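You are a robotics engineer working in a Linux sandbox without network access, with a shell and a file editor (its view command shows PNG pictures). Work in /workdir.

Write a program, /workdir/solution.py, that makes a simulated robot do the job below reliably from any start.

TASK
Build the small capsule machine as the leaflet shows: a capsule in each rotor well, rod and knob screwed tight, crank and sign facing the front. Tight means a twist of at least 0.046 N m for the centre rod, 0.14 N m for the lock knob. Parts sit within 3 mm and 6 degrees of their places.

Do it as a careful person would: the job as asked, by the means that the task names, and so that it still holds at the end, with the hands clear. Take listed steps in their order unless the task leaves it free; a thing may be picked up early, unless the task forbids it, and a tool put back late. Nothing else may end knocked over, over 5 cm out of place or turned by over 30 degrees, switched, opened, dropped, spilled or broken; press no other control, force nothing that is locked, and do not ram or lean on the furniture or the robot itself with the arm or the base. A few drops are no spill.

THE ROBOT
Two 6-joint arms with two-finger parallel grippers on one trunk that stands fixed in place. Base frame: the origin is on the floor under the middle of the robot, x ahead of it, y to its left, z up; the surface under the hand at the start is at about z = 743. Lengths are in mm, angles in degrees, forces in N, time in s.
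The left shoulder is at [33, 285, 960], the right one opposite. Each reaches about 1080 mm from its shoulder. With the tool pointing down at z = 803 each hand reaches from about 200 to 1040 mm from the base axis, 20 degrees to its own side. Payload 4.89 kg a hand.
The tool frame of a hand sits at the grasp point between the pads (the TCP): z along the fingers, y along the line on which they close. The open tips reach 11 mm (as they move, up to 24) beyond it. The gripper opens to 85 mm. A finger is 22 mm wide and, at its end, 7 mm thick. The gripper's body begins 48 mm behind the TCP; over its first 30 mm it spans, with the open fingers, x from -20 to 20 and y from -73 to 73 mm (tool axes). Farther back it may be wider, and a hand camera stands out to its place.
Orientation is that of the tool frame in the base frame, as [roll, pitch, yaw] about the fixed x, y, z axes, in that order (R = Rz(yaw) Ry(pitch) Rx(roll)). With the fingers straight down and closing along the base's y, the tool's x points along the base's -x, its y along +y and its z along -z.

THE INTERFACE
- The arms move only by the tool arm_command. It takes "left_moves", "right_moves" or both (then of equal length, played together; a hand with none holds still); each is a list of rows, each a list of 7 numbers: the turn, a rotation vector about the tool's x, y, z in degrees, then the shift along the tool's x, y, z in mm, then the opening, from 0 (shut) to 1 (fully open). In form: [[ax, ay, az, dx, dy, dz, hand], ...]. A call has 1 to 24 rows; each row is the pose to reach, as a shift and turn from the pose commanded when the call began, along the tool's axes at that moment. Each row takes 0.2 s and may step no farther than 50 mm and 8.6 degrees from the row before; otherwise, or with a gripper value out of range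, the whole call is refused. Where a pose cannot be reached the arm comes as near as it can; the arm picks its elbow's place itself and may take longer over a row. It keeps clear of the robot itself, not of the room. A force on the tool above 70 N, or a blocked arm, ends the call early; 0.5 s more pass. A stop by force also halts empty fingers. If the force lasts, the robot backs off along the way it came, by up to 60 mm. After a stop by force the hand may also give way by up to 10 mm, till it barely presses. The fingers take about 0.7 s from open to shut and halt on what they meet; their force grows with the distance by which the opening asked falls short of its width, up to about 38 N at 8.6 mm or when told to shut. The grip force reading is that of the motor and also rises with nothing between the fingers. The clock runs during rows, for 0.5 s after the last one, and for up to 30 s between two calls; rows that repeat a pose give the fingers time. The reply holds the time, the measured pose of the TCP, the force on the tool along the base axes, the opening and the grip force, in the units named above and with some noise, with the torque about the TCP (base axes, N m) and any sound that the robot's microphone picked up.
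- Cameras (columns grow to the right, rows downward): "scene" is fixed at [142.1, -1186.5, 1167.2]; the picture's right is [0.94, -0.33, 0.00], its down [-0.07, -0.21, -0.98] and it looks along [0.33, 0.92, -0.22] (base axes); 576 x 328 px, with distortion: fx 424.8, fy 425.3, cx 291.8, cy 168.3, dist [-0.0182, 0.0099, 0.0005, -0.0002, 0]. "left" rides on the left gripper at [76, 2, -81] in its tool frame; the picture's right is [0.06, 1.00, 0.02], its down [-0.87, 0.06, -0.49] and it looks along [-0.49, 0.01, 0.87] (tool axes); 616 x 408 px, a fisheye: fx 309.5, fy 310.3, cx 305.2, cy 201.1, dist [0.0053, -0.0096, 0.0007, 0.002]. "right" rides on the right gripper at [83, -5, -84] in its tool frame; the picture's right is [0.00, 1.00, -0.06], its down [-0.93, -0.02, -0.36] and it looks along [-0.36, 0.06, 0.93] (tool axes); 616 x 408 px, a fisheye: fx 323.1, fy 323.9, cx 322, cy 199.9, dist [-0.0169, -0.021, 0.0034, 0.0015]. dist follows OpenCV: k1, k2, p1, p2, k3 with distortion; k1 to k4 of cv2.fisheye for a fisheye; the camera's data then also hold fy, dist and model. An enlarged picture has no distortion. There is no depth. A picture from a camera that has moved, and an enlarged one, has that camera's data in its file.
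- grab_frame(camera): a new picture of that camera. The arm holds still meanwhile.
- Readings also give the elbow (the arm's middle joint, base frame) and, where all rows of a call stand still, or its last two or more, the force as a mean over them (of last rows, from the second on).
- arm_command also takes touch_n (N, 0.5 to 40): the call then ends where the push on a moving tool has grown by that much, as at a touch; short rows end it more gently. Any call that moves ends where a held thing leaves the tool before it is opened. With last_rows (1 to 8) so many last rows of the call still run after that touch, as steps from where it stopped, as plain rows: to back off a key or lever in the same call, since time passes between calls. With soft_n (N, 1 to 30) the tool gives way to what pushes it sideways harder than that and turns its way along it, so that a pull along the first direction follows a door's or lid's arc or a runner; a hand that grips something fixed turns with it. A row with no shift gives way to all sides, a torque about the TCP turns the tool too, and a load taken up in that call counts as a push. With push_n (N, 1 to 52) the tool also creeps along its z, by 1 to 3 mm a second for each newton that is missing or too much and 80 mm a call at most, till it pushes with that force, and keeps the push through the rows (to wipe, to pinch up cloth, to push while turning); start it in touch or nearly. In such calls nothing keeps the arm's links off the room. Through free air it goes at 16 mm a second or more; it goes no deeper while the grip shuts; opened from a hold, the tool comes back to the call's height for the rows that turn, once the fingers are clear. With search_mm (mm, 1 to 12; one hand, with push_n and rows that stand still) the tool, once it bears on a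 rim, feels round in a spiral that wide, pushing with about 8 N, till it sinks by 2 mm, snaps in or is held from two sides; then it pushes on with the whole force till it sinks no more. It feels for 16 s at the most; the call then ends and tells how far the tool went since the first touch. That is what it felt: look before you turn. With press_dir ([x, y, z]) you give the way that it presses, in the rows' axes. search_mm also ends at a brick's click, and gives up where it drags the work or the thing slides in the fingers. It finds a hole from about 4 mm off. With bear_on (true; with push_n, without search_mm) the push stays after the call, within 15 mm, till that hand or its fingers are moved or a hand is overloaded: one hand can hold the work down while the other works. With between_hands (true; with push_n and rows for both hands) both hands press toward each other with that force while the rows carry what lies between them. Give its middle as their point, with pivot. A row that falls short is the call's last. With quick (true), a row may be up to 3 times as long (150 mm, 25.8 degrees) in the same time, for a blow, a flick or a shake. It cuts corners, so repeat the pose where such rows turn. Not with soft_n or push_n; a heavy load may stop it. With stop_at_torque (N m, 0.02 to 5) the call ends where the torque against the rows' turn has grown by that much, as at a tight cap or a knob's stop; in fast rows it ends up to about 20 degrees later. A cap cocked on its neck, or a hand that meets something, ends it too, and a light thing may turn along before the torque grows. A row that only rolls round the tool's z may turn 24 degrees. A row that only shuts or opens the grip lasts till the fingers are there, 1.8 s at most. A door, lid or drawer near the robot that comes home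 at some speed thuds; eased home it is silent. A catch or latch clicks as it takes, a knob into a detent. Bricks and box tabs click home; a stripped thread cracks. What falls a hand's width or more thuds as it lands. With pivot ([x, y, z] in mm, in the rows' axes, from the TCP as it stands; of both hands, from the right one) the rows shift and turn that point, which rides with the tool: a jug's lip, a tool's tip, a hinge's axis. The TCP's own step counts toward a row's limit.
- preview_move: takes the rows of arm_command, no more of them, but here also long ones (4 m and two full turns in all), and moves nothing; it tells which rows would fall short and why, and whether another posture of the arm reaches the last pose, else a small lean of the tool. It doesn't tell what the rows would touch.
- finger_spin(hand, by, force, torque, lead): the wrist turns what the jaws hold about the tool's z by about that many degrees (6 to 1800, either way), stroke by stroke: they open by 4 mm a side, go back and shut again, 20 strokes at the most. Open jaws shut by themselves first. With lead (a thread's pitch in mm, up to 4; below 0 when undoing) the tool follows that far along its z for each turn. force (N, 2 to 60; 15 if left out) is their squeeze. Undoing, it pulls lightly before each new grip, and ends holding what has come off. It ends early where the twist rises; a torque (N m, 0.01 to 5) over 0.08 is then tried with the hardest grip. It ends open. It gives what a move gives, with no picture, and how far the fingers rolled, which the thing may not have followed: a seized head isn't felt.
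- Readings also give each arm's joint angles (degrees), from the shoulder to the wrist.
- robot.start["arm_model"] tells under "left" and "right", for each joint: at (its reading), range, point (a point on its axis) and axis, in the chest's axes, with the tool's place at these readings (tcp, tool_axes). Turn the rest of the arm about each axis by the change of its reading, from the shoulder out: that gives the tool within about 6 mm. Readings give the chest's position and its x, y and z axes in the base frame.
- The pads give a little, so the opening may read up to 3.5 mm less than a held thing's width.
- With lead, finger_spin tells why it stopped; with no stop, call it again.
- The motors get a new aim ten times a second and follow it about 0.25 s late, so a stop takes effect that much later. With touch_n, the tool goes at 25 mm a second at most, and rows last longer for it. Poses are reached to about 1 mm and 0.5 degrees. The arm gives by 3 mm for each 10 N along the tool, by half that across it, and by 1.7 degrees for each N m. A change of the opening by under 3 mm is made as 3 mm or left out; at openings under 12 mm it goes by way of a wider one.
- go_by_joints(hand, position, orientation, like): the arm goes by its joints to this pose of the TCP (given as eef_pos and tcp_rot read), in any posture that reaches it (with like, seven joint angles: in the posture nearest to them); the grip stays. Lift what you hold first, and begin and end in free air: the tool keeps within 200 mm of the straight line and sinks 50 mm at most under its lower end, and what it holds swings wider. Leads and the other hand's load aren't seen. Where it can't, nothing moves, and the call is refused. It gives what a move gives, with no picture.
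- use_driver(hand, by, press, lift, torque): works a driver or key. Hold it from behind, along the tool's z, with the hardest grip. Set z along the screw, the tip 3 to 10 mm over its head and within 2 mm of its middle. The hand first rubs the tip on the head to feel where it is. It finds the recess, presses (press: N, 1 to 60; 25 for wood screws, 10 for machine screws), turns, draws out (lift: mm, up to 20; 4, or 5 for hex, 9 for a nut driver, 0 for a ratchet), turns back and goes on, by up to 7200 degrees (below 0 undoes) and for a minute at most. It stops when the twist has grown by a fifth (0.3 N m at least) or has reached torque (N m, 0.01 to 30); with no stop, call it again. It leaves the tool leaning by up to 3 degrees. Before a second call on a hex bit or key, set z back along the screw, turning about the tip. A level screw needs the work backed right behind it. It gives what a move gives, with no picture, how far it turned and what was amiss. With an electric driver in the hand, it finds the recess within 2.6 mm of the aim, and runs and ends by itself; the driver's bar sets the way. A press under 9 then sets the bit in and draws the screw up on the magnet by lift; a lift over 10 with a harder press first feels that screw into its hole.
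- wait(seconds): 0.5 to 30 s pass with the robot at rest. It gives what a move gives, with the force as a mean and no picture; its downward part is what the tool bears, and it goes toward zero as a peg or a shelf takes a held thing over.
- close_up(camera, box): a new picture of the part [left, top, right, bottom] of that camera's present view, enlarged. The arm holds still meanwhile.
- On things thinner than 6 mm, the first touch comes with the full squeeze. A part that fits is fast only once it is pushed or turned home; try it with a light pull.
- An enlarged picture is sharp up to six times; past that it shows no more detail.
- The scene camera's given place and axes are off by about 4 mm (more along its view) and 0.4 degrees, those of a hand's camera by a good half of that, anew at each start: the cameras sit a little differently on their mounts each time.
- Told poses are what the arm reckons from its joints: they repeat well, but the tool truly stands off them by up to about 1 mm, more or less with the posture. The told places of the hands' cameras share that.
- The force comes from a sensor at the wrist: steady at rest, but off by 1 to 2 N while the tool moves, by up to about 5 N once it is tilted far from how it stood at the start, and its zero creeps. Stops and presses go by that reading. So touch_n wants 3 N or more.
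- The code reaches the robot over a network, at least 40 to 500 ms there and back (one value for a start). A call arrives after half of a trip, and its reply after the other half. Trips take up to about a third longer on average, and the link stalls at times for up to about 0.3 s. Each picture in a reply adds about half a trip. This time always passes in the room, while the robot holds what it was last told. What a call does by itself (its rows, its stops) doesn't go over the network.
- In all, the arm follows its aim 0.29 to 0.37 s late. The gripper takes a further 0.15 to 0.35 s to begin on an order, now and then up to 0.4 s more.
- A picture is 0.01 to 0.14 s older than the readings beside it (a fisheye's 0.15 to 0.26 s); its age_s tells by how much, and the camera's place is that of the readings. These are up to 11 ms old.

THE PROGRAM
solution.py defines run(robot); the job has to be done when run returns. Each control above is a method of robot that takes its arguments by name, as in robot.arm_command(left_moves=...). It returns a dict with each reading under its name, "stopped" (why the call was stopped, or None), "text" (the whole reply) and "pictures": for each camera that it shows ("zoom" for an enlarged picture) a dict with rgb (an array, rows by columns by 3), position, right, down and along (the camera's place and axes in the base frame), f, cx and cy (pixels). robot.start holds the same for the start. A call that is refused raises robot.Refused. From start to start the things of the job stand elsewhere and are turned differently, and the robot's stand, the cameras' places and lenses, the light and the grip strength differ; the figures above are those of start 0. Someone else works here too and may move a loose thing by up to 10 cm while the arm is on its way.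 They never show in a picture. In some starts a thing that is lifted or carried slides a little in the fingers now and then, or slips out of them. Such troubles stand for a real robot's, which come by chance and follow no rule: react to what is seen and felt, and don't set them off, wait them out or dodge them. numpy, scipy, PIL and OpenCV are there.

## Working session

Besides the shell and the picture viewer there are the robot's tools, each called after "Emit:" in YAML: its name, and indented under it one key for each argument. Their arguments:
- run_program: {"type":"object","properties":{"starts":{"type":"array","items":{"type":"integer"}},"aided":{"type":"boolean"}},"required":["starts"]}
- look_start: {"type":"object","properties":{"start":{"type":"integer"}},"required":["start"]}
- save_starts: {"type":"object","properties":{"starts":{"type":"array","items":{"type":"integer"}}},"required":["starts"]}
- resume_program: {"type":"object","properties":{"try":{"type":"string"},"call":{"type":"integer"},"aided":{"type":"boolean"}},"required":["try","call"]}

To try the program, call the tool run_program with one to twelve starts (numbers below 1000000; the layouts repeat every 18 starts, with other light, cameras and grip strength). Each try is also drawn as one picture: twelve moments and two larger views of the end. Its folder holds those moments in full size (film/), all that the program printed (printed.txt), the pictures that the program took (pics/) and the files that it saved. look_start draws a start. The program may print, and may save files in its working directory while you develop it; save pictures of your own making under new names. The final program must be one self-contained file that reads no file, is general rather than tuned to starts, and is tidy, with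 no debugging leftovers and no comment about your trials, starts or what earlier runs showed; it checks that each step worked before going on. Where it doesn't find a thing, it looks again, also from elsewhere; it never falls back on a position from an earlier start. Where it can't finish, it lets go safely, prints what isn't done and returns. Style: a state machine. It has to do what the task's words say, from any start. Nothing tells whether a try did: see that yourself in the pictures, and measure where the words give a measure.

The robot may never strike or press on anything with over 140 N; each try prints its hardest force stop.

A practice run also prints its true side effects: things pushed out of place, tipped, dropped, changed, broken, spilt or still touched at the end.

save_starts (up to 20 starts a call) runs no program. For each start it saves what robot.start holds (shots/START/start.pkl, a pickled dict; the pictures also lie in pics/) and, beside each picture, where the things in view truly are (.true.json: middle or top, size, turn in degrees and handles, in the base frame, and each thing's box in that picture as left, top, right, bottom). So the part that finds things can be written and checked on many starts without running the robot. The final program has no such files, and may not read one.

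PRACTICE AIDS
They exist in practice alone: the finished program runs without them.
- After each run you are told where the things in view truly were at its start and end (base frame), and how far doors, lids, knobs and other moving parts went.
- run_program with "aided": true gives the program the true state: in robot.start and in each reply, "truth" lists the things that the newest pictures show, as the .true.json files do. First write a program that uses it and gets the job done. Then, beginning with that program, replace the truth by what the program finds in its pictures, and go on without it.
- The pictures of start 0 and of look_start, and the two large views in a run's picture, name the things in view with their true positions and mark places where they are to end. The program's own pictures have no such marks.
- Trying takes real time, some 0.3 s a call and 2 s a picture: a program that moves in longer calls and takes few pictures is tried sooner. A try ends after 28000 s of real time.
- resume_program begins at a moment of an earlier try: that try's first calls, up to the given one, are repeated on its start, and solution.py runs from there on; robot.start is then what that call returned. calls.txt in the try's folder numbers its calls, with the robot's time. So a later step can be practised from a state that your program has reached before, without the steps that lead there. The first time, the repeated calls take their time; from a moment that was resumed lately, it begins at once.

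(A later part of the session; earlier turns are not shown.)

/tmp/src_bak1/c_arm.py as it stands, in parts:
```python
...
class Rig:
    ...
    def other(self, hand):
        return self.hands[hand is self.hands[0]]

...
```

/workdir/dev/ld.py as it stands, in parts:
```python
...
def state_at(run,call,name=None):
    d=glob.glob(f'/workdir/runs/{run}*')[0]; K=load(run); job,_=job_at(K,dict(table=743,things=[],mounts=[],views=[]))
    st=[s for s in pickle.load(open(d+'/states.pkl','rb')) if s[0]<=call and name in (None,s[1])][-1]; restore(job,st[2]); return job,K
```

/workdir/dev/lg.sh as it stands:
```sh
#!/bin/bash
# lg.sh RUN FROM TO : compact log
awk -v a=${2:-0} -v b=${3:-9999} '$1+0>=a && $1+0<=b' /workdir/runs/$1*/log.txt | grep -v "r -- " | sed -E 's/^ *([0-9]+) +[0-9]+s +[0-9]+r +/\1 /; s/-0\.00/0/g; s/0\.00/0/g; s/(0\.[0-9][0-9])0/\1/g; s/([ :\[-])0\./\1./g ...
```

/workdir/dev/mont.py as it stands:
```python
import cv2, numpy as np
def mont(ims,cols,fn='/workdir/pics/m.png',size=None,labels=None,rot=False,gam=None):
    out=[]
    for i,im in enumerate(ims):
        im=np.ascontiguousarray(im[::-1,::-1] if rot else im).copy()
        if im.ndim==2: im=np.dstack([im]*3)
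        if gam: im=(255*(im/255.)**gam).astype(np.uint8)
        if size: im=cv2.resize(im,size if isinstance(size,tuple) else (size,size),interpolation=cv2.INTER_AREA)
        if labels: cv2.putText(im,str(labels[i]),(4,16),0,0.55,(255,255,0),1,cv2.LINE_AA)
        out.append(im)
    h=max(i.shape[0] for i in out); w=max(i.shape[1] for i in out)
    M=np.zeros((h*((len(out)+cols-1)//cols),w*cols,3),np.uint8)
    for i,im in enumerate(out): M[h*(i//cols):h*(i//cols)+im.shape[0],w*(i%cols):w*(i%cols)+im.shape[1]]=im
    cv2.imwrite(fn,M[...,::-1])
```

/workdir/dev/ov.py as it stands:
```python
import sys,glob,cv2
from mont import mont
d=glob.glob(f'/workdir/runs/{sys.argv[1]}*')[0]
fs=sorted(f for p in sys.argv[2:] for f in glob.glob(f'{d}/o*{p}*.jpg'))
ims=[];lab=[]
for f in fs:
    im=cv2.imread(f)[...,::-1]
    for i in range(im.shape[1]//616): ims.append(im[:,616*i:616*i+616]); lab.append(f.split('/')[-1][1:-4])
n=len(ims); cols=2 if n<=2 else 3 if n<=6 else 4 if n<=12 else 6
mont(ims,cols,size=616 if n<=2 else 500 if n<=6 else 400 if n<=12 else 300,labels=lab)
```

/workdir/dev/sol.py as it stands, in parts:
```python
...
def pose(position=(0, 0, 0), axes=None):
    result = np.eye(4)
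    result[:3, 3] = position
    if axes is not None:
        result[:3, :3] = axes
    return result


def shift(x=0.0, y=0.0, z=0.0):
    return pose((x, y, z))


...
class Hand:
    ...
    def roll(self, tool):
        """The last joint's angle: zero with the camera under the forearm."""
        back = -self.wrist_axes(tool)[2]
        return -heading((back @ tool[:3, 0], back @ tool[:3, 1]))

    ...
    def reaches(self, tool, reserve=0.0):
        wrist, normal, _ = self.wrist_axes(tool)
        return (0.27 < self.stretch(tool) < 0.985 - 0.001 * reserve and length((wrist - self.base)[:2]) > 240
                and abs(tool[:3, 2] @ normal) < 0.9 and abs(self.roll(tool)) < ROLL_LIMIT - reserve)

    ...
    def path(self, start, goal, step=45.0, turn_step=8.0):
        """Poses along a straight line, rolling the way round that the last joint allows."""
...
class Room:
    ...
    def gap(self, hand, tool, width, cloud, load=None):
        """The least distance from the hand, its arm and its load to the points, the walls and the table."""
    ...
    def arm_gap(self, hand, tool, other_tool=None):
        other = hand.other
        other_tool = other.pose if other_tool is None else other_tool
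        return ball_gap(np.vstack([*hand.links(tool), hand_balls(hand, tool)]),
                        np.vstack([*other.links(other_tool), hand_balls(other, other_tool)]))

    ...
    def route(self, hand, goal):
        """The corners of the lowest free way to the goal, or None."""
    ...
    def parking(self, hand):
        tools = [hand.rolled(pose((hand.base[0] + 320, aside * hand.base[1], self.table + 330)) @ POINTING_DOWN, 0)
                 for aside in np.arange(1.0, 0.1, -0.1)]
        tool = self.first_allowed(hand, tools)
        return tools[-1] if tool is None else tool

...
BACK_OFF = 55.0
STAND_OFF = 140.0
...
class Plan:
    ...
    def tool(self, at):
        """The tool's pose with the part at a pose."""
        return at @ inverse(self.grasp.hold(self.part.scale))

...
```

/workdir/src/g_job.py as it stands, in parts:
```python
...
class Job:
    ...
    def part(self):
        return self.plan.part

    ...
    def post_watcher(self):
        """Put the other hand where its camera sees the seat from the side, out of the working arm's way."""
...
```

Emit:
run_program:
  starts: [96,107,93,103,98,104]

```text
start 96: the program ran to its end; ended at 1146 s after 387 calls; force stops 0; side effects: none; picture: runs/015_start96/film.png
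truly, at the start (base frame, mm): machine housing middle [554.0, -41.0, 790.0], turned 122.0 degrees; prize scoop middle [699.0, 66.0, 748.0], turned 108.0 degrees; coin plate middle [604.0, -168.0, 746.0], turned 159.0 degrees; capsule rotor middle [812.0, -201.0, 751.0], turned -10.0 degrees; mini capsule middle [550.0, 385.0, 758.0], turned 70.0 degrees; mini capsule middle [563.0, 353.0, 758.0], turned -77.0 degrees; mini capsule middle [577.0, 320.0, 758.0], turned 72.0 degrees; mini capsule middle [591.0, 287.0, 758.0], turned -38.0 degrees; rotor guard middle [374.0, 329.0, 746.0], turned 2.0 degrees; capsule hopper middle [397.0, 4.0, 777.0], turned -125.0 degrees; hopper cover middle [492.0, 171.0, 747.0], turned 74.0 degrees; header sign middle [426.0, -280.0, 764.0], turned 109.0 degrees; centre rod middle [604.0, 254.0, 784.0], turned -48.0 degrees; lock knob middle [416.0, -104.0, 747.0], turned -32.0 degrees; capsule holder middle [575.0, 325.0, 744.0], turned -67.0 degrees; slotted holder middle [413.0, -243.0, 744.0], turned -71.0 degrees
truly, at the end (base frame, mm): machine housing middle [646.0, -54.0, 790.0], turned -53.0 degrees; prize scoop middle [618.0, -76.0, 753.0], turned -53.0 degrees; coin plate middle [598.0, -92.0, 795.0], turned -53.0 degrees; capsule rotor middle [649.0, -52.0, 830.0], turned -52.0 degrees; mini capsule middle [631.0, -30.0, 829.0], turned 27.0 degrees; mini capsule middle [667.0, -76.0, 829.0], turned -118.0 degrees; mini capsule middle [626.0, -70.0, 829.0], turned -27.0 degrees; mini capsule middle [672.0, -34.0, 829.0], turned -6.0 degrees; rotor guard middle [649.0, -52.0, 853.0], turned -48.0 degrees; capsule hopper middle [649.0, -52.0, 856.0], turned -143.0 degrees; hopper cover middle [649.0, -52.0, 900.0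], turned -53.0 degrees; header sign middle [679.0, -29.0, 922.0], turned -53.0 degrees; centre rod middle [649.0, -52.0, 877.0], turned 10.0 degrees; lock knob middle [649.0, -52.0, 920.0], turned -59.0 degrees; slotted holder middle [413.0, -243.0, 744.0], turned -71.0 degrees; capsule holder middle [575.0, 325.0, 744.0], turned -67.0 degrees
Not done: the last check of the scoop

start 107: the program ran to its end; ended at 1253 s after 400 calls; force stops 0; side effects: none; picture: runs/015_start107/film.png
truly, at the start (base frame, mm): machine housing middle [715.0, 100.0, 802.0], turned 159.0 degrees; prize scoop middle [547.0, -1.0, 760.0], turned -140.0 degrees; coin plate middle [511.0, -136.0, 758.0], turned -70.0 degrees; capsule rotor middle [935.0, -196.0, 763.0], turned -68.0 degrees; mini capsule middle [632.0, 396.0, 770.0], turned -115.0 degrees; mini capsule middle [643.0, 363.0, 770.0], turned 92.0 degrees; mini capsule middle [655.0, 329.0, 770.0], turned 164.0 degrees; mini capsule middle [666.0, 295.0, 770.0], turned -154.0 degrees; rotor guard middle [512.0, 362.0, 758.0], turned -170.0 degrees; capsule hopper middle [747.0, -58.0, 789.0], turned -173.0 degrees; hopper cover middle [464.0, 232.0, 759.0], turned -172.0 degrees; header sign middle [567.0, -298.0, 776.0], turned 86.0 degrees; centre rod middle [677.0, 262.0, 797.0], turned 55.0 degrees; lock knob middle [462.0, 328.0, 759.0], turned -29.0 degrees; capsule holder middle [653.0, 334.0, 757.0], turned -71.0 degrees; leaflet middle [837.0, 472.0, 880.0], turned -94.0 degrees
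truly, at the end (base frame, mm): machine housing middle [664.0, 98.0, 802.0], turned -167.0 degrees; prize scoop middle [655.0, 133.0, 765.0], turned -166.0 degrees; coin plate middle [650.0, 157.0, 807.0], turned -167.0 degrees; capsule rotor middle [665.0, 94.0, 842.0], turned -77.0 degrees; mini capsule middle [694.0, 100.0, 842.0], turned -119.0 degrees; mini capsule middle [672.0, 65.0, 842.0], turned 57.0 degrees; mini capsule middle [637.0, 87.0, 842.0], turned 160.0 degrees; mini capsule middle [659.0, 122.0, 842.0], turned -179.0 degrees; rotor guard middle [665.0, 94.0, 866.0], turned 152.0 degrees; capsule hopper middle [665.0, 94.0, 868.0], turned -167.0 degrees; hopper cover middle [665.0, 94.0, 912.0], turned -166.0 degrees; header sign middle [675.0, 56.0, 935.0], turned -166.0 degrees; centre rod middle [665.0, 94.0, 890.0], turned 117.0 degrees; lock knob middle [665.0, 94.0, 933.0], turned -19.0 degrees; slotted holder middle [569.0, -259.0, 757.0], turned -94.0 degrees; capsule holder middle [653.0, 335.0, 757.0], turned -71.0 degrees
APPROACH: the hopper is not where it was
The machine is built.

start 93: the program ran to its end; ended at 1136 s after 389 calls; force stops 0; side effects: none; picture: runs/015_start93/film.png
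truly, at the start (base frame, mm): machine housing middle [606.0, -125.0, 788.0], turned 120.0 degrees; prize scoop middle [352.0, -79.0, 745.0], turned 119.0 degrees; coin plate middle [440.0, -231.0, 742.0], turned 151.0 degrees; capsule rotor middle [434.0, 59.0, 748.0], turned -96.0 degrees; mini capsule middle [616.0, 172.0, 755.0], turned 130.0 degrees; mini capsule middle [607.0, 137.0, 755.0], turned 78.0 degrees; mini capsule middle [597.0, 102.0, 755.0], turned 100.0 degrees; mini capsule middle [587.0, 67.0, 755.0], turned -22.0 degrees; rotor guard middle [480.0, -71.0, 743.0], turned -171.0 degrees; capsule hopper middle [585.0, -308.0, 774.0], turned -140.0 degrees; hopper cover middle [511.0, -488.0, 744.0], turned -36.0 degrees; header sign middle [337.0, -526.0, 761.0], turned 75.0 degrees; centre rod middle [578.0, 31.0, 782.0], turned 104.0 degrees; lock knob middle [508.0, 234.0, 743.0], turned -74.0 degrees; capsule holder middle [598.0, 108.0, 741.0], turned -105.0 degrees; leaflet middle [810.0, 172.0, 871.0], turned -91.0 degrees
truly, at the end (base frame, mm): machine housing middle [597.0, -115.0, 788.0], turned 53.0 degrees; prize scoop middle [627.0, -137.0, 750.0], turned -127.0 degrees; coin plate middle [647.0, -153.0, 793.0], turned 53.0 degrees; capsule rotor middle [594.0, -113.0, 830.0], turned -127.0 degrees; mini capsule middle [571.0, -95.0, 829.0], turned -149.0 degrees; mini capsule middle [619.0, -130.0, 829.0], turned 32.0 degrees; mini capsule middle [612.0, -89.0, 829.0], turned 119.0 degrees; mini capsule middle [577.0, -136.0, 829.0], turned -14.0 degrees; rotor guard middle [594.0, -113.0, 854.0], turned -173.0 degrees; capsule hopper middle [594.0, -113.0, 856.0], turned -127.0 degrees; hopper cover middle [594.0, -113.0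, 902.0], turned 53.0 degrees; header sign middle [561.0, -88.0, 925.0], turned 53.0 degrees; centre rod middle [594.0, -113.0, 878.0], turned 1.0 degrees; lock knob middle [594.0, -113.0, 922.0], turned 45.0 degrees; slotted holder middle [349.0, -488.0, 741.0], turned -106.0 degrees; capsule holder middle [595.0, 106.0, 741.0], turned -105.0 degrees
APPROACH: the cover is not where it was
Not done: the last check of the scoop

start 103: the program ran to its end; ended at 927 s after 331 calls; force stops 0; side effects: none; picture: runs/015_start103/film.png
truly, at the start (base frame, mm): machine housing middle [653.0, 92.0, 793.0], turned 35.0 degrees; prize scoop middle [414.0, 412.0, 751.0], turned -136.0 degrees; coin plate middle [506.0, 10.0, 748.0], turned 174.0 degrees; capsule rotor middle [492.0, 279.0, 753.0], turned -112.0 degrees; mini capsule middle [641.0, 430.0, 760.0], turned -7.0 degrees; mini capsule middle [635.0, 394.0, 760.0], turned -142.0 degrees; mini capsule middle [629.0, 358.0, 760.0], turned 69.0 degrees; mini capsule middle [622.0, 322.0, 760.0], turned -151.0 degrees; rotor guard middle [436.0, 110.0, 749.0], turned -28.0 degrees; capsule hopper middle [643.0, -97.0, 780.0], turned 49.0 degrees; hopper cover middle [624.0, -278.0, 750.0], turned 111.0 degrees; header sign middle [441.0, -281.0, 767.0], turned 96.0 degrees; centre rod middle [616.0, 286.0, 788.0], turned 0.0 degrees; lock knob middle [512.0, 396.0, 749.0], turned -95.0 degrees; capsule holder middle [630.0, 364.0, 747.0], turned -100.0 degrees; slotted holder middle [436.0, -241.0, 747.0], turned -84.0 degrees
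truly, at the end (base frame, mm): machine housing middle [641.0, 119.0, 793.0], turned 65.0 degrees; prize scoop middle [415.0, 409.0, 751.0], turned -138.0 degrees; coin plate middle [698.0, 92.0, 799.0], turned 65.0 degrees; capsule rotor middle [492.0, 279.0, 753.0], turned -112.0 degrees; mini capsule middle [641.0, 430.0, 760.0], turned -7.0 degrees; mini capsule middle [635.0, 394.0, 760.0], turned -142.0 degrees; mini capsule middle [629.0, 358.0, 760.0], turned 69.0 degrees; mini capsule middle [622.0, 322.0, 760.0], turned -151.0 degrees; rotor guard middle [436.0, 110.0, 749.0], turned -28.0 degrees; capsule hopper middle [643.0, -97.0, 780.0], turned 49.0 degrees; hopper cover middle [624.0, -278.0, 750.0], turned 111.0 degrees; header sign middle [441.0, -281.0, 767.0], turned 96.0 degrees; centre rod middle [616.0, 286.0, 788.0], turned 0.0 degrees; lock knob middle [512.0, 396.0, 749.0], turned -95.0 degrees; slotted holder middle [436.0, -241.0, 747.0], turned -84.0 degrees; capsule holder middle [630.0, 364.0, 747.0], turned -100.0 degrees
HAND_OVER: no free way for the left hand
HAND_OVER: no free way for the left hand
HAND_OVER: no free way for the left hand
HAND_OVER: no free way for the left hand
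HAND_OVER: no free way for the left hand
HAND_OVER: no free way for the left hand
HAND_OVER: no free way for the left hand
Not done: scoop, rotor, rod, capsule, capsule, capsule, capsule, guard, hopper, cover, knob, sign

start 98: the program ran to its end; ended at 1225 s after 381 calls; force stops 0; side effects: none; picture: runs/015_start98/film.png
truly, at the start (base frame, mm): machine housing middle [453.0, -87.0, 795.0], turned 6.0 degrees; prize scoop middle [525.0, -310.0, 751.0], turned -178.0 degrees; coin plate middle [553.0, -228.0, 748.0], turned 47.0 degrees; capsule rotor middle [459.0, 41.0, 754.0], turned 37.0 degrees; mini capsule middle [602.0, 147.0, 761.0], turned -64.0 degrees; mini capsule middle [621.0, 115.0, 761.0], turned 123.0 degrees; mini capsule middle [639.0, 82.0, 761.0], turned -107.0 degrees; mini capsule middle [657.0, 49.0, 761.0], turned -34.0 degrees; rotor guard middle [466.0, 177.0, 749.0], turned 150.0 degrees; capsule hopper middle [674.0, -92.0, 781.0], turned 94.0 degrees; hopper cover middle [635.0, -468.0, 750.0], turned 20.0 degrees; header sign middle [422.0, -506.0, 768.0], turned 66.0 degrees; centre rod middle [675.0, 17.0, 789.0], turned -136.0 degrees; lock knob middle [496.0, 335.0, 749.0], turned 164.0 degrees; slotted holder middle [439.0, -468.0, 747.0], turned -114.0 degrees; capsule holder middle [636.0, 87.0, 747.0], turned -61.0 degrees
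truly, at the end (base frame, mm): machine housing middle [449.0, -90.0, 795.0], turned 8.0 degrees; prize scoop middle [455.0, -127.0, 756.0], turned 8.0 degrees; coin plate middle [458.0, -154.0, 800.0], turned 8.0 degrees; capsule rotor middle [449.0, -86.0, 837.0], turned 8.0 degrees; mini capsule middle [419.0, -90.0, 836.0], turned -47.0 degrees; mini capsule middle [453.0, -116.0, 836.0], turned 86.0 degrees; mini capsule middle [446.0, -57.0, 836.0], turned -134.0 degrees; mini capsule middle [479.0, -81.0, 836.0], turned -31.0 degrees; rotor guard middle [449.0, -86.0, 862.0], turned 135.0 degrees; capsule hopper middle [449.0, -86.0, 864.0], turned 98.0 degrees; hopper cover middle [449.0, -86.0, 911.0], turned 8.0 degrees; header sign middle [443.0, -45.0, 934.0], turned 8.0 degrees; centre rod middle [449.0, -86.0, 887.0], turned -171.0 degrees; lock knob middle [449.0, -86.0, 932.0], turned -24.0 degrees; slotted holder middle [439.0, -468.0, 747.0], turned -114.0 degrees
APPROACH: no free way for the right hand
APPROACH: the guard is not where it was
The machine is built.

start 104: the program ran to its end; ended at 1197 s after 375 calls; force stops 0; side effects: none; picture: runs/015_start104/film.png
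truly, at the start (base frame, mm): machine housing middle [746.0, 124.0, 789.0], turned -156.0 degrees; prize scoop middle [783.0, -283.0, 745.0], turned -125.0 degrees; coin plate middle [563.0, -78.0, 742.0], turned 80.0 degrees; capsule rotor middle [605.0, 93.0, 748.0], turned -89.0 degrees; mini capsule middle [625.0, 351.0, 755.0], turned 61.0 degrees; mini capsule middle [632.0, 314.0, 755.0], turned -71.0 degrees; mini capsule middle [638.0, 277.0, 755.0], turned -125.0 degrees; mini capsule middle [645.0, 239.0, 755.0], turned 120.0 degrees; rotor guard middle [489.0, 385.0, 743.0], turned 160.0 degrees; capsule hopper middle [545.0, -286.0, 775.0], turned -77.0 degrees; hopper cover middle [927.0, -261.0, 744.0], turned -43.0 degrees; header sign middle [652.0, -302.0, 762.0], turned 98.0 degrees; centre rod middle [651.0, 202.0, 783.0], turned 70.0 degrees; lock knob middle [499.0, 287.0, 743.0], turned -56.0 degrees; capsule holder middle [637.0, 282.0, 741.0], turned -80.0 degrees; slotted holder middle [646.0, -261.0, 741.0], turned -82.0 degrees
truly, at the end (base frame, mm): machine housing middle [761.0, -41.0, 789.0], turned 173.0 degrees; prize scoop middle [765.0, -4.0, 750.0], turned 173.0 degrees; coin plate middle [769.0, 23.0, 794.0], turned 173.0 degrees; capsule rotor middle [761.0, -45.0, 832.0], turned -97.0 degrees; mini capsule middle [793.0, -49.0, 831.0], turned 32.0 degrees; mini capsule middle [758.0, -76.0, 831.0], turned -100.0 degrees; mini capsule middle [766.0, -15.0, 831.0], turned -146.0 degrees; mini capsule middle [731.0, -41.0, 831.0], turned 99.0 degrees; rotor guard middle [761.0, -46.0, 857.0], turned 121.0 degrees; capsule hopper middle [761.0, -45.0, 860.0], turned -96.0 degrees; hopper cover middle [761.0, -45.0,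 907.0], turned 174.0 degrees; header sign middle [757.0, -87.0, 931.0], turned 174.0 degrees; centre rod middle [761.0, -45.0, 882.0], turned -68.0 degrees; lock knob middle [761.0, -45.0, 928.0], turned 93.0 degrees; capsule holder middle [636.0, 283.0, 741.0], turned -80.0 degrees; slotted holder middle [646.0, -261.0, 741.0], turned -82.0 degrees
The machine is built.
```

```bash
cd /workdir; for r in 015_start96 015_start93 015_start107 015_start98 015_start104; do echo == $r; grep -E "SEATED scoop|push |TROUBLE" runs/$r/log.txt | cut -c1-150; done; echo; dev/lg.sh 015_start103 40 130 170
```

```text
== 015_start96
107   269s  336r push 0.391
110   272s  340r SEATED scoop 0.637 0.540 [-0.09 0.24 1.58 -4.85 -0.07 0.09]
357  1076s 1261r SEATED scoop 0.699 0.492 [-1.81 0.42 -2.25 0.76 0.51 0.50]
360  1085s 1266r push -1.414
364  1092s 1271r SEATED scoop 0.695 0.467 [2.29 0.15 -1.90 0.40 -0.31 -0.46]
367  1101s 1276r push -1.929
371  1108s 1281r SEATED scoop 0.688 0.473 [2.47 0.21 -2.08 0.32 -0.38 -0.47]
374  1117s 1287r push -1.841
378  1124s 1291r SEATED scoop 0.704 0.461 [1.84 0.10 -1.84 0.37 -0.22 -0.40]
381  1133s 1296r push -1.957
385  1140s 1301r SEATED scoop 0.704 0.461 [1.81 0.11 -1.91 0.36 -0.18 -0.40]
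== 015_start93
 95   232s  278r push -3.1
 98   234s  281r SEATED scoop 0.906 0.562 [-0.35 -0.09 -0.13 -1.44 0.22 -0.36]
259   683s  688r TROUBLE the cover is not where it was
359  1066s 1206r SEATED scoop 0.846 0.470 [2.42 1.08 -2.27 0.56 -0.40 -0.32]
362  1076s 1211r push -2.3
366  1082s 1216r SEATED scoop 0.853 0.473 [2.39 1.13 -2.07 0.64 -0.32 -0.48]
369  1091s 1221r push -1.918
373  1098s 1226r SEATED scoop 0.874 0.473 [2.86 1.25 -2.28 0.57 -0.42 -0.50]
376  1107s 1232r push -1.954
380  1114s 1236r SEATED scoop 0.853 0.467 [2.65 1.07 -2.09 0.62 -0.36 -0.42]
383  1123s 1242r push -1.983
387  1130s 1247r SEATED scoop 0.853 0.470 [2.86 0.96 -2.04 0.63 -0.36 -0.45]
== 015_start107
 89   225s  291r push 0.496
 92   227s  294r SEATED scoop 0.987 0.604 [-0.66 1.09 -1.64 0.33 0.04 0.18]
236   673s  715r TROUBLE the hopper is not where it was
398  1248s 1575r SEATED scoop 0.966 0.500 [-0.80 0.39 -1.66 0.51 0.29 0.73]
== 015_start98
 94   230s  292r push -1.768
 97   233s  295r SEATED scoop 0.859 0.566 [-0.55 0.67 -1.10 0.94 0.18 -0.21]
163   540s  589r TROUBLE no free way for the right hand
238   692s  745r TROUBLE the guard is not where it was
379  1220s 1486r SEATED scoop 0.660 0.495 [1.48 0.30 -1.49 1.11 -0.42 -0.62]
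== 015_start104
117   326s  377r push -2.7
120   328s  380r SEATED scoop 0.434 0.537 [0.56 -1.22 0.43 1.93 -0.66 0.13]
366  1174s 1337r SEATED scoop 0.614 0.465 [-2.52 0.89 -2.08 3.05 0.29 0.06]
369  1184s 1343r push -1.734
373  1191s 1348r SEATED scoop 0.657 0.412 [1.69 -1.36 0.16 -1.43 -0.19 -0.15]

40 hover (0.407) .884 [-.02 .27 -.24 0 0 .05]
43 grip 13.2 13.5 [-.21 .52 -.07] [-.40 -.30 .30]
48 awkward 0
48 plan plate left seat 5.0 71.9 [0 0 23.26]
53 hover (0.633 .187 .27 .169 .502 .155 .254 .149) .978 [-.45 -.47 .61 0 -.47 -.35]
56 grip 53.5 53.9 [.63 .02 -.16] [-1.60 -1.30 0]
61 machine (0.932 .738) .79 [-.01 -.48 -.98 -.05] [-.09 .90 -2.14]
61 in hand .694 .555 [-.10 .86 -.57 -.17 -.15 -.10]
64 machine (0.913 .726) .786 [.01 .31 -.65 .02] [-.30 .81 -1.56]
64 in hand .719 .546 [-.06 .17 .39 .10 -.03 .09]
65 insert -.433 [-.34 -.56 -.43] [-.50 .60 1.10]
69 machine (0.926 .781) .831 [-.17 -.26 -.65 .02] [-.27 .69 -1.70]
69 SEATED plate .649 .537 [-1.14 -.22 -.10 -.11 .43 .69]
69 plan scoop left seat 2.0 71.9 [0 -9.71 1.25]
72 hover (0.554 .637) 1.000 [-.43 .05 22.67 -.08 -180 0]
72 plan scoop right over 2.0 71.9 [0 0 0]
79 hover (0.693 .426 .661 .377) .926 [.41 -.80 -.16 0 0 .04]
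82 grip 53.5 53.9 [.21 .04 .27] [0 0 -.40]
85 TROUBLE no free way for the left hand
108 housing .571 ([636.67 121.19 738.57] 64.8 .963)
108 find cover ((0.66 0) (0.19 0))
108 find rotor ((0.51 0) (0.20 0))
108 find scoop ((0.48 0) (0.24 0))
108 find guard ((0.48 0) (0.16 129) (0.11 129))
108 find capsule holder ((0.57 0) (0.44 0))
108 find sign holder ((0.53 0) (0.43 0))
108 find capsule ((0.48 0) (0.46 0) (0.45 0) (0.40 0) (0.11 0) (0.09 0))
108 find knob ((0.56 0) (0.19 0) (0.08 90))
108 find hopper ((0.40 0) (0.18 90) (0.15 90))
108 find sign ((0.29 0) (0.22 0))
108 find rod ((0.31 0) (0.02 0))
108 things leaflet:875,307,128/-82 cover:623,-279,11/110 rotor:492,279,15/-25 scoop:414,413,13/-137 guard:436,110,10/-155 capsule_holder:629,364,8/80 sign_holder:435,-241
108 plan scoop left seat 2.0 71.9 [0 -9.71 1.25]
111 hover (0.551 .635) 1.000 [.20 .05 21.96 .10 -180 0]
111 plan scoop right over 2.0 71.9 [0 0 0]
118 hover (0.70 .434 .657 .386) .977 [-.31 .62 -.17 0 0 .02]
121 grip 53.5 53.9 [.38 -.09 -.24] [-.10 .20 -.10]
124 TROUBLE no free way for the left hand
```

```bash
cd /workdir/dev; python3 ov.py 015_start96 check_scoop
```

```text
(no output)
```

View /workdir/pics/m.png

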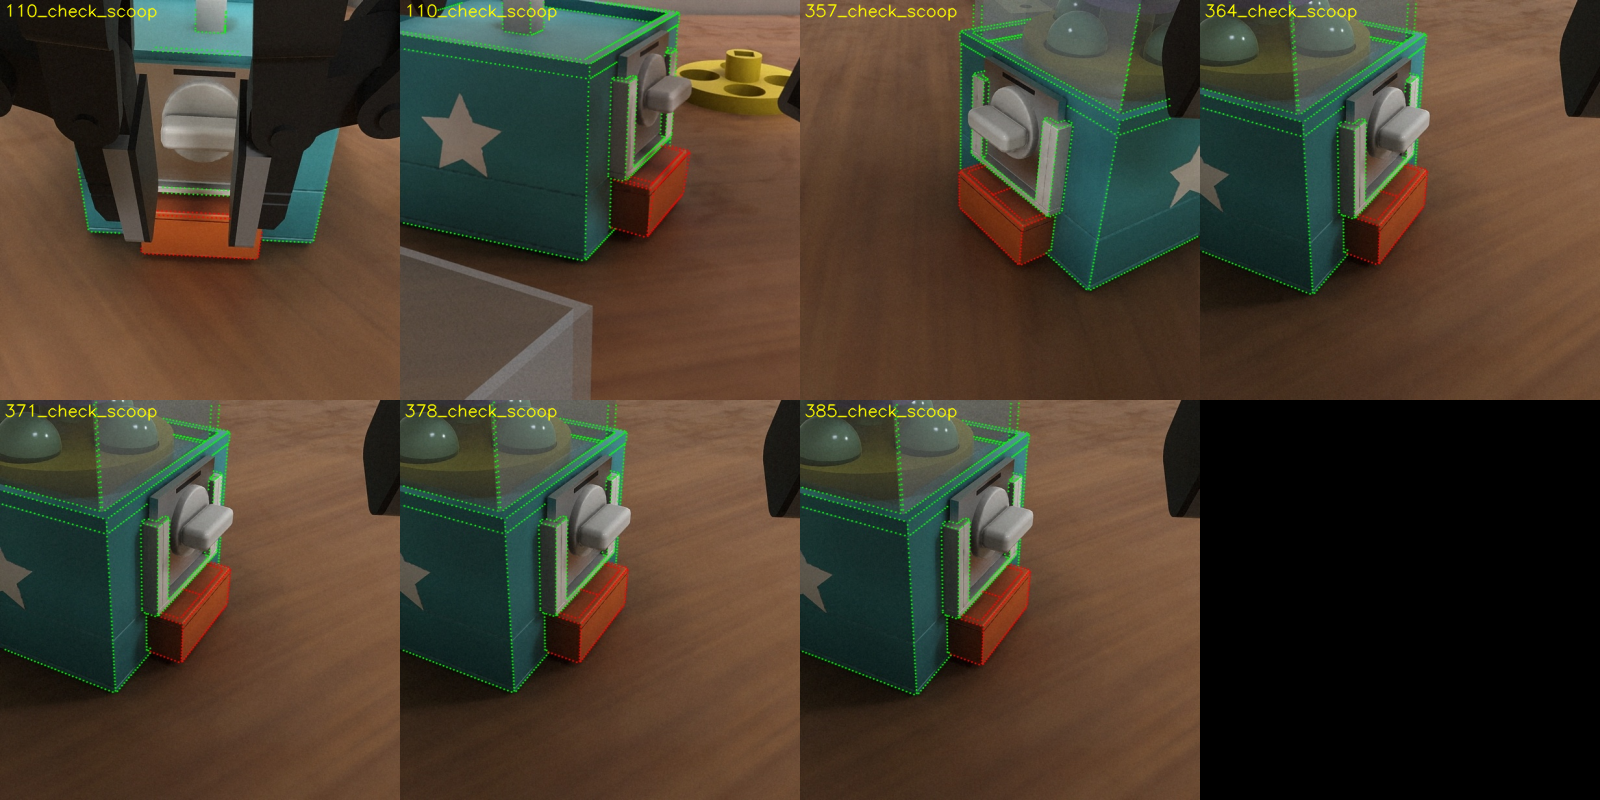

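```bash
cd /workdir; for r in 015_start93 015_start107 015_start98; do echo == $r; grep -E "things|TROUBLE| hover" runs/$r/log.txt | sed -E 's/^ *([0-9]+) +[0-9]+s +[0-9]+r +/\1 /' | awk '/TROUBLE/{print prev; print; next} /things/{print} {prev=$0}' | cut -c1-420; done; dev/lg.sh 015_start93 30 100 130;  dev/lg.sh 015_start98 150 163 130
```

```text
== 015_start93
36 things leaflet:772,165,145/-92 cover:510,-488,11/-36 rotor:433,59,15/86 scoop:351,-79,13/119 guard:480,-72,11/54 capsule_holder:598,108,8/75 sign_holder:346,-488,6/-106 capsule:616,172,22/57 capsule:606,137,22/75 capsule:597,102,22/75 capsule:587,67,21/59 knob:507,233,9/113 hopper:584,-308,41/-50 plate:439,-231,9/151 sign:335,-528,26/74 rod:577,32,49/-77
259 hover (0.025 0.054) 0.128 [4.69 -5.45 20.99 0.66 180.00 -0.00]
259 TROUBLE the cover is not where it was
275 things leaflet:772,165,145/-92 cover:491,-542,11/-37 capsule_holder:595,107,8/74 sign_holder:346,-488,6/-106 knob:508,233,9/-153 sign:335,-527,27/74
== 015_start107
36 things leaflet:801,467,141/-94 cover:464,230,10/-172 rotor:935,-197,15/20 scoop:547,-2,13/-140 guard:511,361,10/61 capsule_holder:653,333,7/-71 sign_holder:570,-260,6/-94 capsule:643,361,20/-87 capsule:632,395,20/-78 capsule:666,294,20/-96 capsule:655,328,20/-71 knob:462,326,8/-17 hopper:747,-59,40/7 plate:510,-137,9/-69 sign:567,-299,26/85 rod:677,260,46/112
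236 hover (0.035) 0.112 [-0.41 10.01 -0.12 0.00 -0.00 3.04]
236 TROUBLE the hopper is not where it was
268 things leaflet:801,467,141/-94 cover:463,231,11/-172 capsule_holder:652,334,8/-71 sign_holder:570,-259,7/-94 knob:461,327,8/-77 hopper:722,-107,40/6 sign:567,-299,26/85
== 015_start98
36 things leaflet:833,164,135/-94 cover:635,-468,11/20 rotor:458,40,14/-144 scoop:525,-310,11/-178 guard:466,177,10/-178 capsule_holder:636,87,6/119 sign_holder:438,-468,7/-114 capsule:621,114,20/119 capsule:602,147,20/118 capsule:639,81,20/121 capsule:657,50,20/117 knob:497,335,9/-62 hopper:674,-93,41/-86 plate:553,-228,10/47 sign:422,-505,28/66 rod:675,17,48/119
146 hover (0.546) 1.000 [-0.02 -0.64 0.22 0.00 -0.00 1.87]
163 TROUBLE no free way for the right hand
179 things leaflet:833,164,135/-94 cover:635,-468,11/20 guard:466,177,10/-160 capsule_holder:636,87,6/-61 sign_holder:438,-468,7/-114 capsule:639,82,20/-64 capsule:657,50,20/-60 capsule:603,148,20/-59 knob:497,334,9/-56 hopper:673,-92,42/-87 sign:422,-506,28/66
238 hover (0.016 0.018) 0.095 [6.69 -6.76 19.73 -0.00 -180.00 0.00]
238 TROUBLE the guard is not where it was
254 things leaflet:833,164,135/-94 cover:636,-468,11/20 guard:518,180,11/-50 capsule_holder:636,90,7/-61 sign_holder:439,-468,6/-114 knob:497,334,9/5 hopper:674,-92,43/-86 sign:421,-506,27/66
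36 locks (0.86 .844 .889 .782 .901 .781 .689 .724)
36 calib .862 .967 [602.57 -127.09 732.54] ([1.30 3.94 .25 -.30 -.18 -.07] [-2.68 -1.22 2.45 -.02 -.20 .21]) 119.7
36 find cover ((0.61 0) (0.19 0))
36 find rotor ((0.59 0) (0.12 180))
36 find scoop ((0.50 0) (0.25 0))
36 find guard ((0.51 0) (0.19 129) (0.11 129))
36 find capsule holder ((0.59 0) (0.44 0))
36 find sign holder ((0.50 0) (0.38 0))
36 find capsule ((0.56 0) (0.56 0) (0.52 0) (0.46 0) (0.19 0) (0.15 0))
36 find knob ((0.63 0) (0.15 90) (0.13 90))
36 find hopper ((0.34 0) (0.16 90) (0.13 0))
36 find plate ((0.59 53) (0.36 53) (0.28 90))
36 find sign ((0.36 0) (0.13 0))
36 find rod ((0.29 0) (0.04 0))
36 things leaflet:772,165,145/-92 cover:510,-488,11/-36 rotor:433,59,15/86 scoop:351,-79,13/119 guard:480,-72,11/54 capsule_holder
36 awkward 9
36 better 0 [596.83 -118.15] 59.7
36 plan housing left [596.83 -118.15] 00 31.5 [0 0 0]
39 hover (0.57) .85 [.26 -.44 .29 0 0 .03]
42 grip 13.5 13.5 [-.04 -.04 .28] [.50 -.90 .50]
45 > arm_command (stopped in row 10 (left hand): touch)
47 awkward 0
47 plan plate right seat 5.0 72.1 [0 0 23.34]
52 hover (0.679 .232 .268 .257 .653 .216 .201 .167) .993 [.08 .05 .64 0 -.27 -.20]
55 grip 54.1 54.1 [.05 -.46 .21] [.40 .60 .30]
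59 machine (0.925 .702) .799 [-.11 .68 -.49 .12] [-.66 .14 -.74]
59 in hand .704 .515 [-.07 .36 .14 -.26 .14 .26]
62 machine (0.892 .723) .796 [-.09 .14 -.30 -.01] [-1.16 -.09 -1.11]
62 in hand .67 .461 [.45 4.38 -.02 4.42 -.11 .21]
63 > arm_command (stopped in row 5 (right hand): touch)
63 insert 17.0 [.07 .11 17.00] [1.50 .20 -.30]
64 > arm_command (the right tool went since the first touch: [-2.5, .1, -1.5])
64 search 15.4 [-.96 2.45 15.41 -.44 -.10 -1.67] [3.20 -4.00 8.50]
67 machine (0.908 .689) .793 [1.11 .40 -.29 -2.24] [-1.39 -.20 -1.51]
67 in hand .69 .532 [-.53 -3.75 .34 -3.98 -.01 .14]
70 machine (0.911 .749) .831 [.13 -.23 -.31 .01] [-1.03 -.01 -1.16]
70 in hand .77 .492 [.09 .21 .13 .22 .04 -.23]
71 insert .07 [.39 .05 .07] [1.40 .70 -1.10]
75 machine (0.901 .789) .848 [-.12 .02 -.49 .04] [-.54 .07 -.69]
75 SEATED plate .795 .52 [1.07 -.61 .16 -.30 .01 .15]
75 plan scoop right seat 2.0 72.1 [0 -9.74 1.26]
78 hover (0.586 .615) .887 [-.35 -.05 -1.21 0 0 -.12]
81 grip 54.1 54.1 [.13 .08 .03] [1.40 .50 -.70]
86 machine (0.932 .908) .921 [.35 .20 .83 .07] [-.58 -.39 .48]
86 in hand .649 .579 [.12 -.21 1.11 -.98 .02 -.20]
89 machine (0.953 .908) .916 [-.33 -.72 .55 -.24] [-.11 -1.04 .24]
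89 in hand .722 .53 [.11 .42 0 -.28 .14 -.22]
90 insert .348 [.40 .35 .31] [.30 -1.00 -1.50]
95 > arm_command (stopped in row 15 (right hand): touch)
95 push -3.1
98 machine (0.821 .803) .803 [.33 1.54 .40 .04] [-.18 -.58 -.10]
98 SEATED scoop .906 .562 [-.35 -.09 -.13 -1.44 .22 -.36]
98 plan rotor right seat 00 43.1 [0 0 0]
154 machine (0.956 .871) .906 [-.19 -.22 -.70 -.02] [-.55 -.11 -1.09]
154 in hand .792 .389 [-.15 .01 2.02 -.04 .07 0]
157 machine (0.971 .86) .914 [.18 .31 -.46 -.02] [-.16 .07 -.92]
157 in hand .814 .38 [.81 -.06 .77 .10 -.21 0]
158 insert 1.677 [.47 .37 1.68] [-.10 0 3.20]
162 machine (0.913 .886) .871 [.25 -.42 -.55 .02] [-.16 -.35 -.80]
162 SEATED capsule .95 .557 [-.96 .70 -.08 0 0 0]
162 plan capsule left seat 00 45.6 [0 0 3.94]
163 TROUBLE no free way for the right hand
```

```bash
cd /workdir/dev; export OMP_NUM_THREADS=1; cat > t11.py <<'E'
from ld import *
def explain(room,hand,goal):
    cloud=room.cloud(hand.load); w=max(hand.width,hand.opening)
    for n,t in (('start',hand.aim),('goal',goal)): print(n,t[:3,3],t[:3,2],'roll',round(hand.roll(t)),'gap',round(room.gap(hand,t,w,cloud),1),'arm',round(room.arm_gap(hand,t),1),hand.reaches(t))
    print('other',hand.other.pose[:3,3],hand.other.pose[:3,2])
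    print([(round(room.gap(hand,t,w,cloud)),round(room.arm_gap(hand,t)),int(hand.reaches(t,-9))) for t in hand.path(hand.aim,goal,25,12)])
if __name__=='__main__':
    job,K=state_at('015_start103',85,'HAND_OVER'); p=job.plan.onward
    explain(job.room,p.hand,p.tool(job.part.pose)@shift(z=-STAND_OFF))
    job,K=state_at('015_start98',163,'RECOVER'); p=job.plan; print(p.hand.name,p.part.name,job.watcher and job.watcher.name)
    def tr(h,g): explain(job.room,h,g); print('route',job.room.route(h,g) is not None)
    job.travel=tr; job.post_watcher(); tr(p.hand,p.tool(p.part.pose)@shift(z=-BACK_OFF)); 
    for h in job.rig.hands: tr(h,job.room.parking(h))
E
python3 t11.py
```

```text
start [ 380.03  419.98 1069.12] [-0. -0. -1.] roll 0 gap 30 arm 310.9 True
goal [ 312.62   68.62 1103.06] [ 0.88 -0.42 -0.23] roll 23 gap 30 arm 83.5 True
other [ 479.2    0.8 1040. ] [-0.65  0.65 -0.38]
[(30, 294, 1), (30, 275, 1), (30, 255, 1), (30, 236, 0), (30, 216, 0), (30, 198, 0), (30, 180, 0), (30, 163, 0), (30, 147, 0), (30, 132, 0), (30, 119, 0), (30, 107, 0), (30, 97, 0), (30, 89, 0), (30, 83, 1)]
left capsule None
start [ 283.12 -157.08  958.22] [ 0.57  0.08 -0.82] roll 27 gap 30 arm 338.8 True
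goal [ 438.28 -251.75  958.03] [ 0.21  0.54 -0.82] roll -85 gap 30 arm 383.1 True
other [ 379.6  336.  1068.6] [-0. -0. -1.]
[(30, 361, 1), (30, 384, 0), (30, 408, 0), (30, 414, 1), (30, 388, 1), (30, 375, 1), (30, 374, 1), (30, 383, 1)]
route False
start [ 379.76  335.99 1068.61] [-0. -0. -1.] roll 0 gap 30 arm 338.8 True
goal [602.31 147.42 833.03] [-0.  0. -1.] roll 3 gap 30 arm 298.5 True
other [ 283.  -157.   958.5] [ 0.57  0.08 -0.82]
[(30, 340, 1), (30, 342, 1), (30, 343, 1), (30, 341, 1), (30, 334, 1), (30, 329, 1), (30, 322, 1), (30, 316, 1), (30, 312, 1), (30, 309, 1), (30, 307, 1), (30, 307, 1), (30, 306, 1), (30, 301, 1), (30, 298, 1)]
route True
start [ 379.76  335.99 1068.61] [-0. -0. -1.] roll 0 gap 30 arm 338.8 True
goal [ 379.93  335.99 1068.62] [ 0.  0. -1.] roll 0 gap 30 arm 338.9 True
other [ 283.  -157.   958.5] [ 0.57  0.08 -0.82]
[(30, 339, 1)]
route True
start [ 283.12 -157.08  958.22] [ 0.57  0.08 -0.82] roll 27 gap 30 arm 338.8 True
goal [ 379.67 -420.02 1068.62] [ 0.  0. -1.] roll 0 gap 30 arm 336.9 True
other [ 379.6  336.  1068.6] [-0. -0. -1.]
[(30, 362, 1), (30, 385, 0), (30, 408, 0), (30, 431, 0), (30, 437, 0), (30, 421, 0), (30, 393, 0), (30, 369, 1), (30, 350, 1), (30, 339, 1), (30, 333, 1), (30, 333, 1), (30, 337, 1)]
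route False
```

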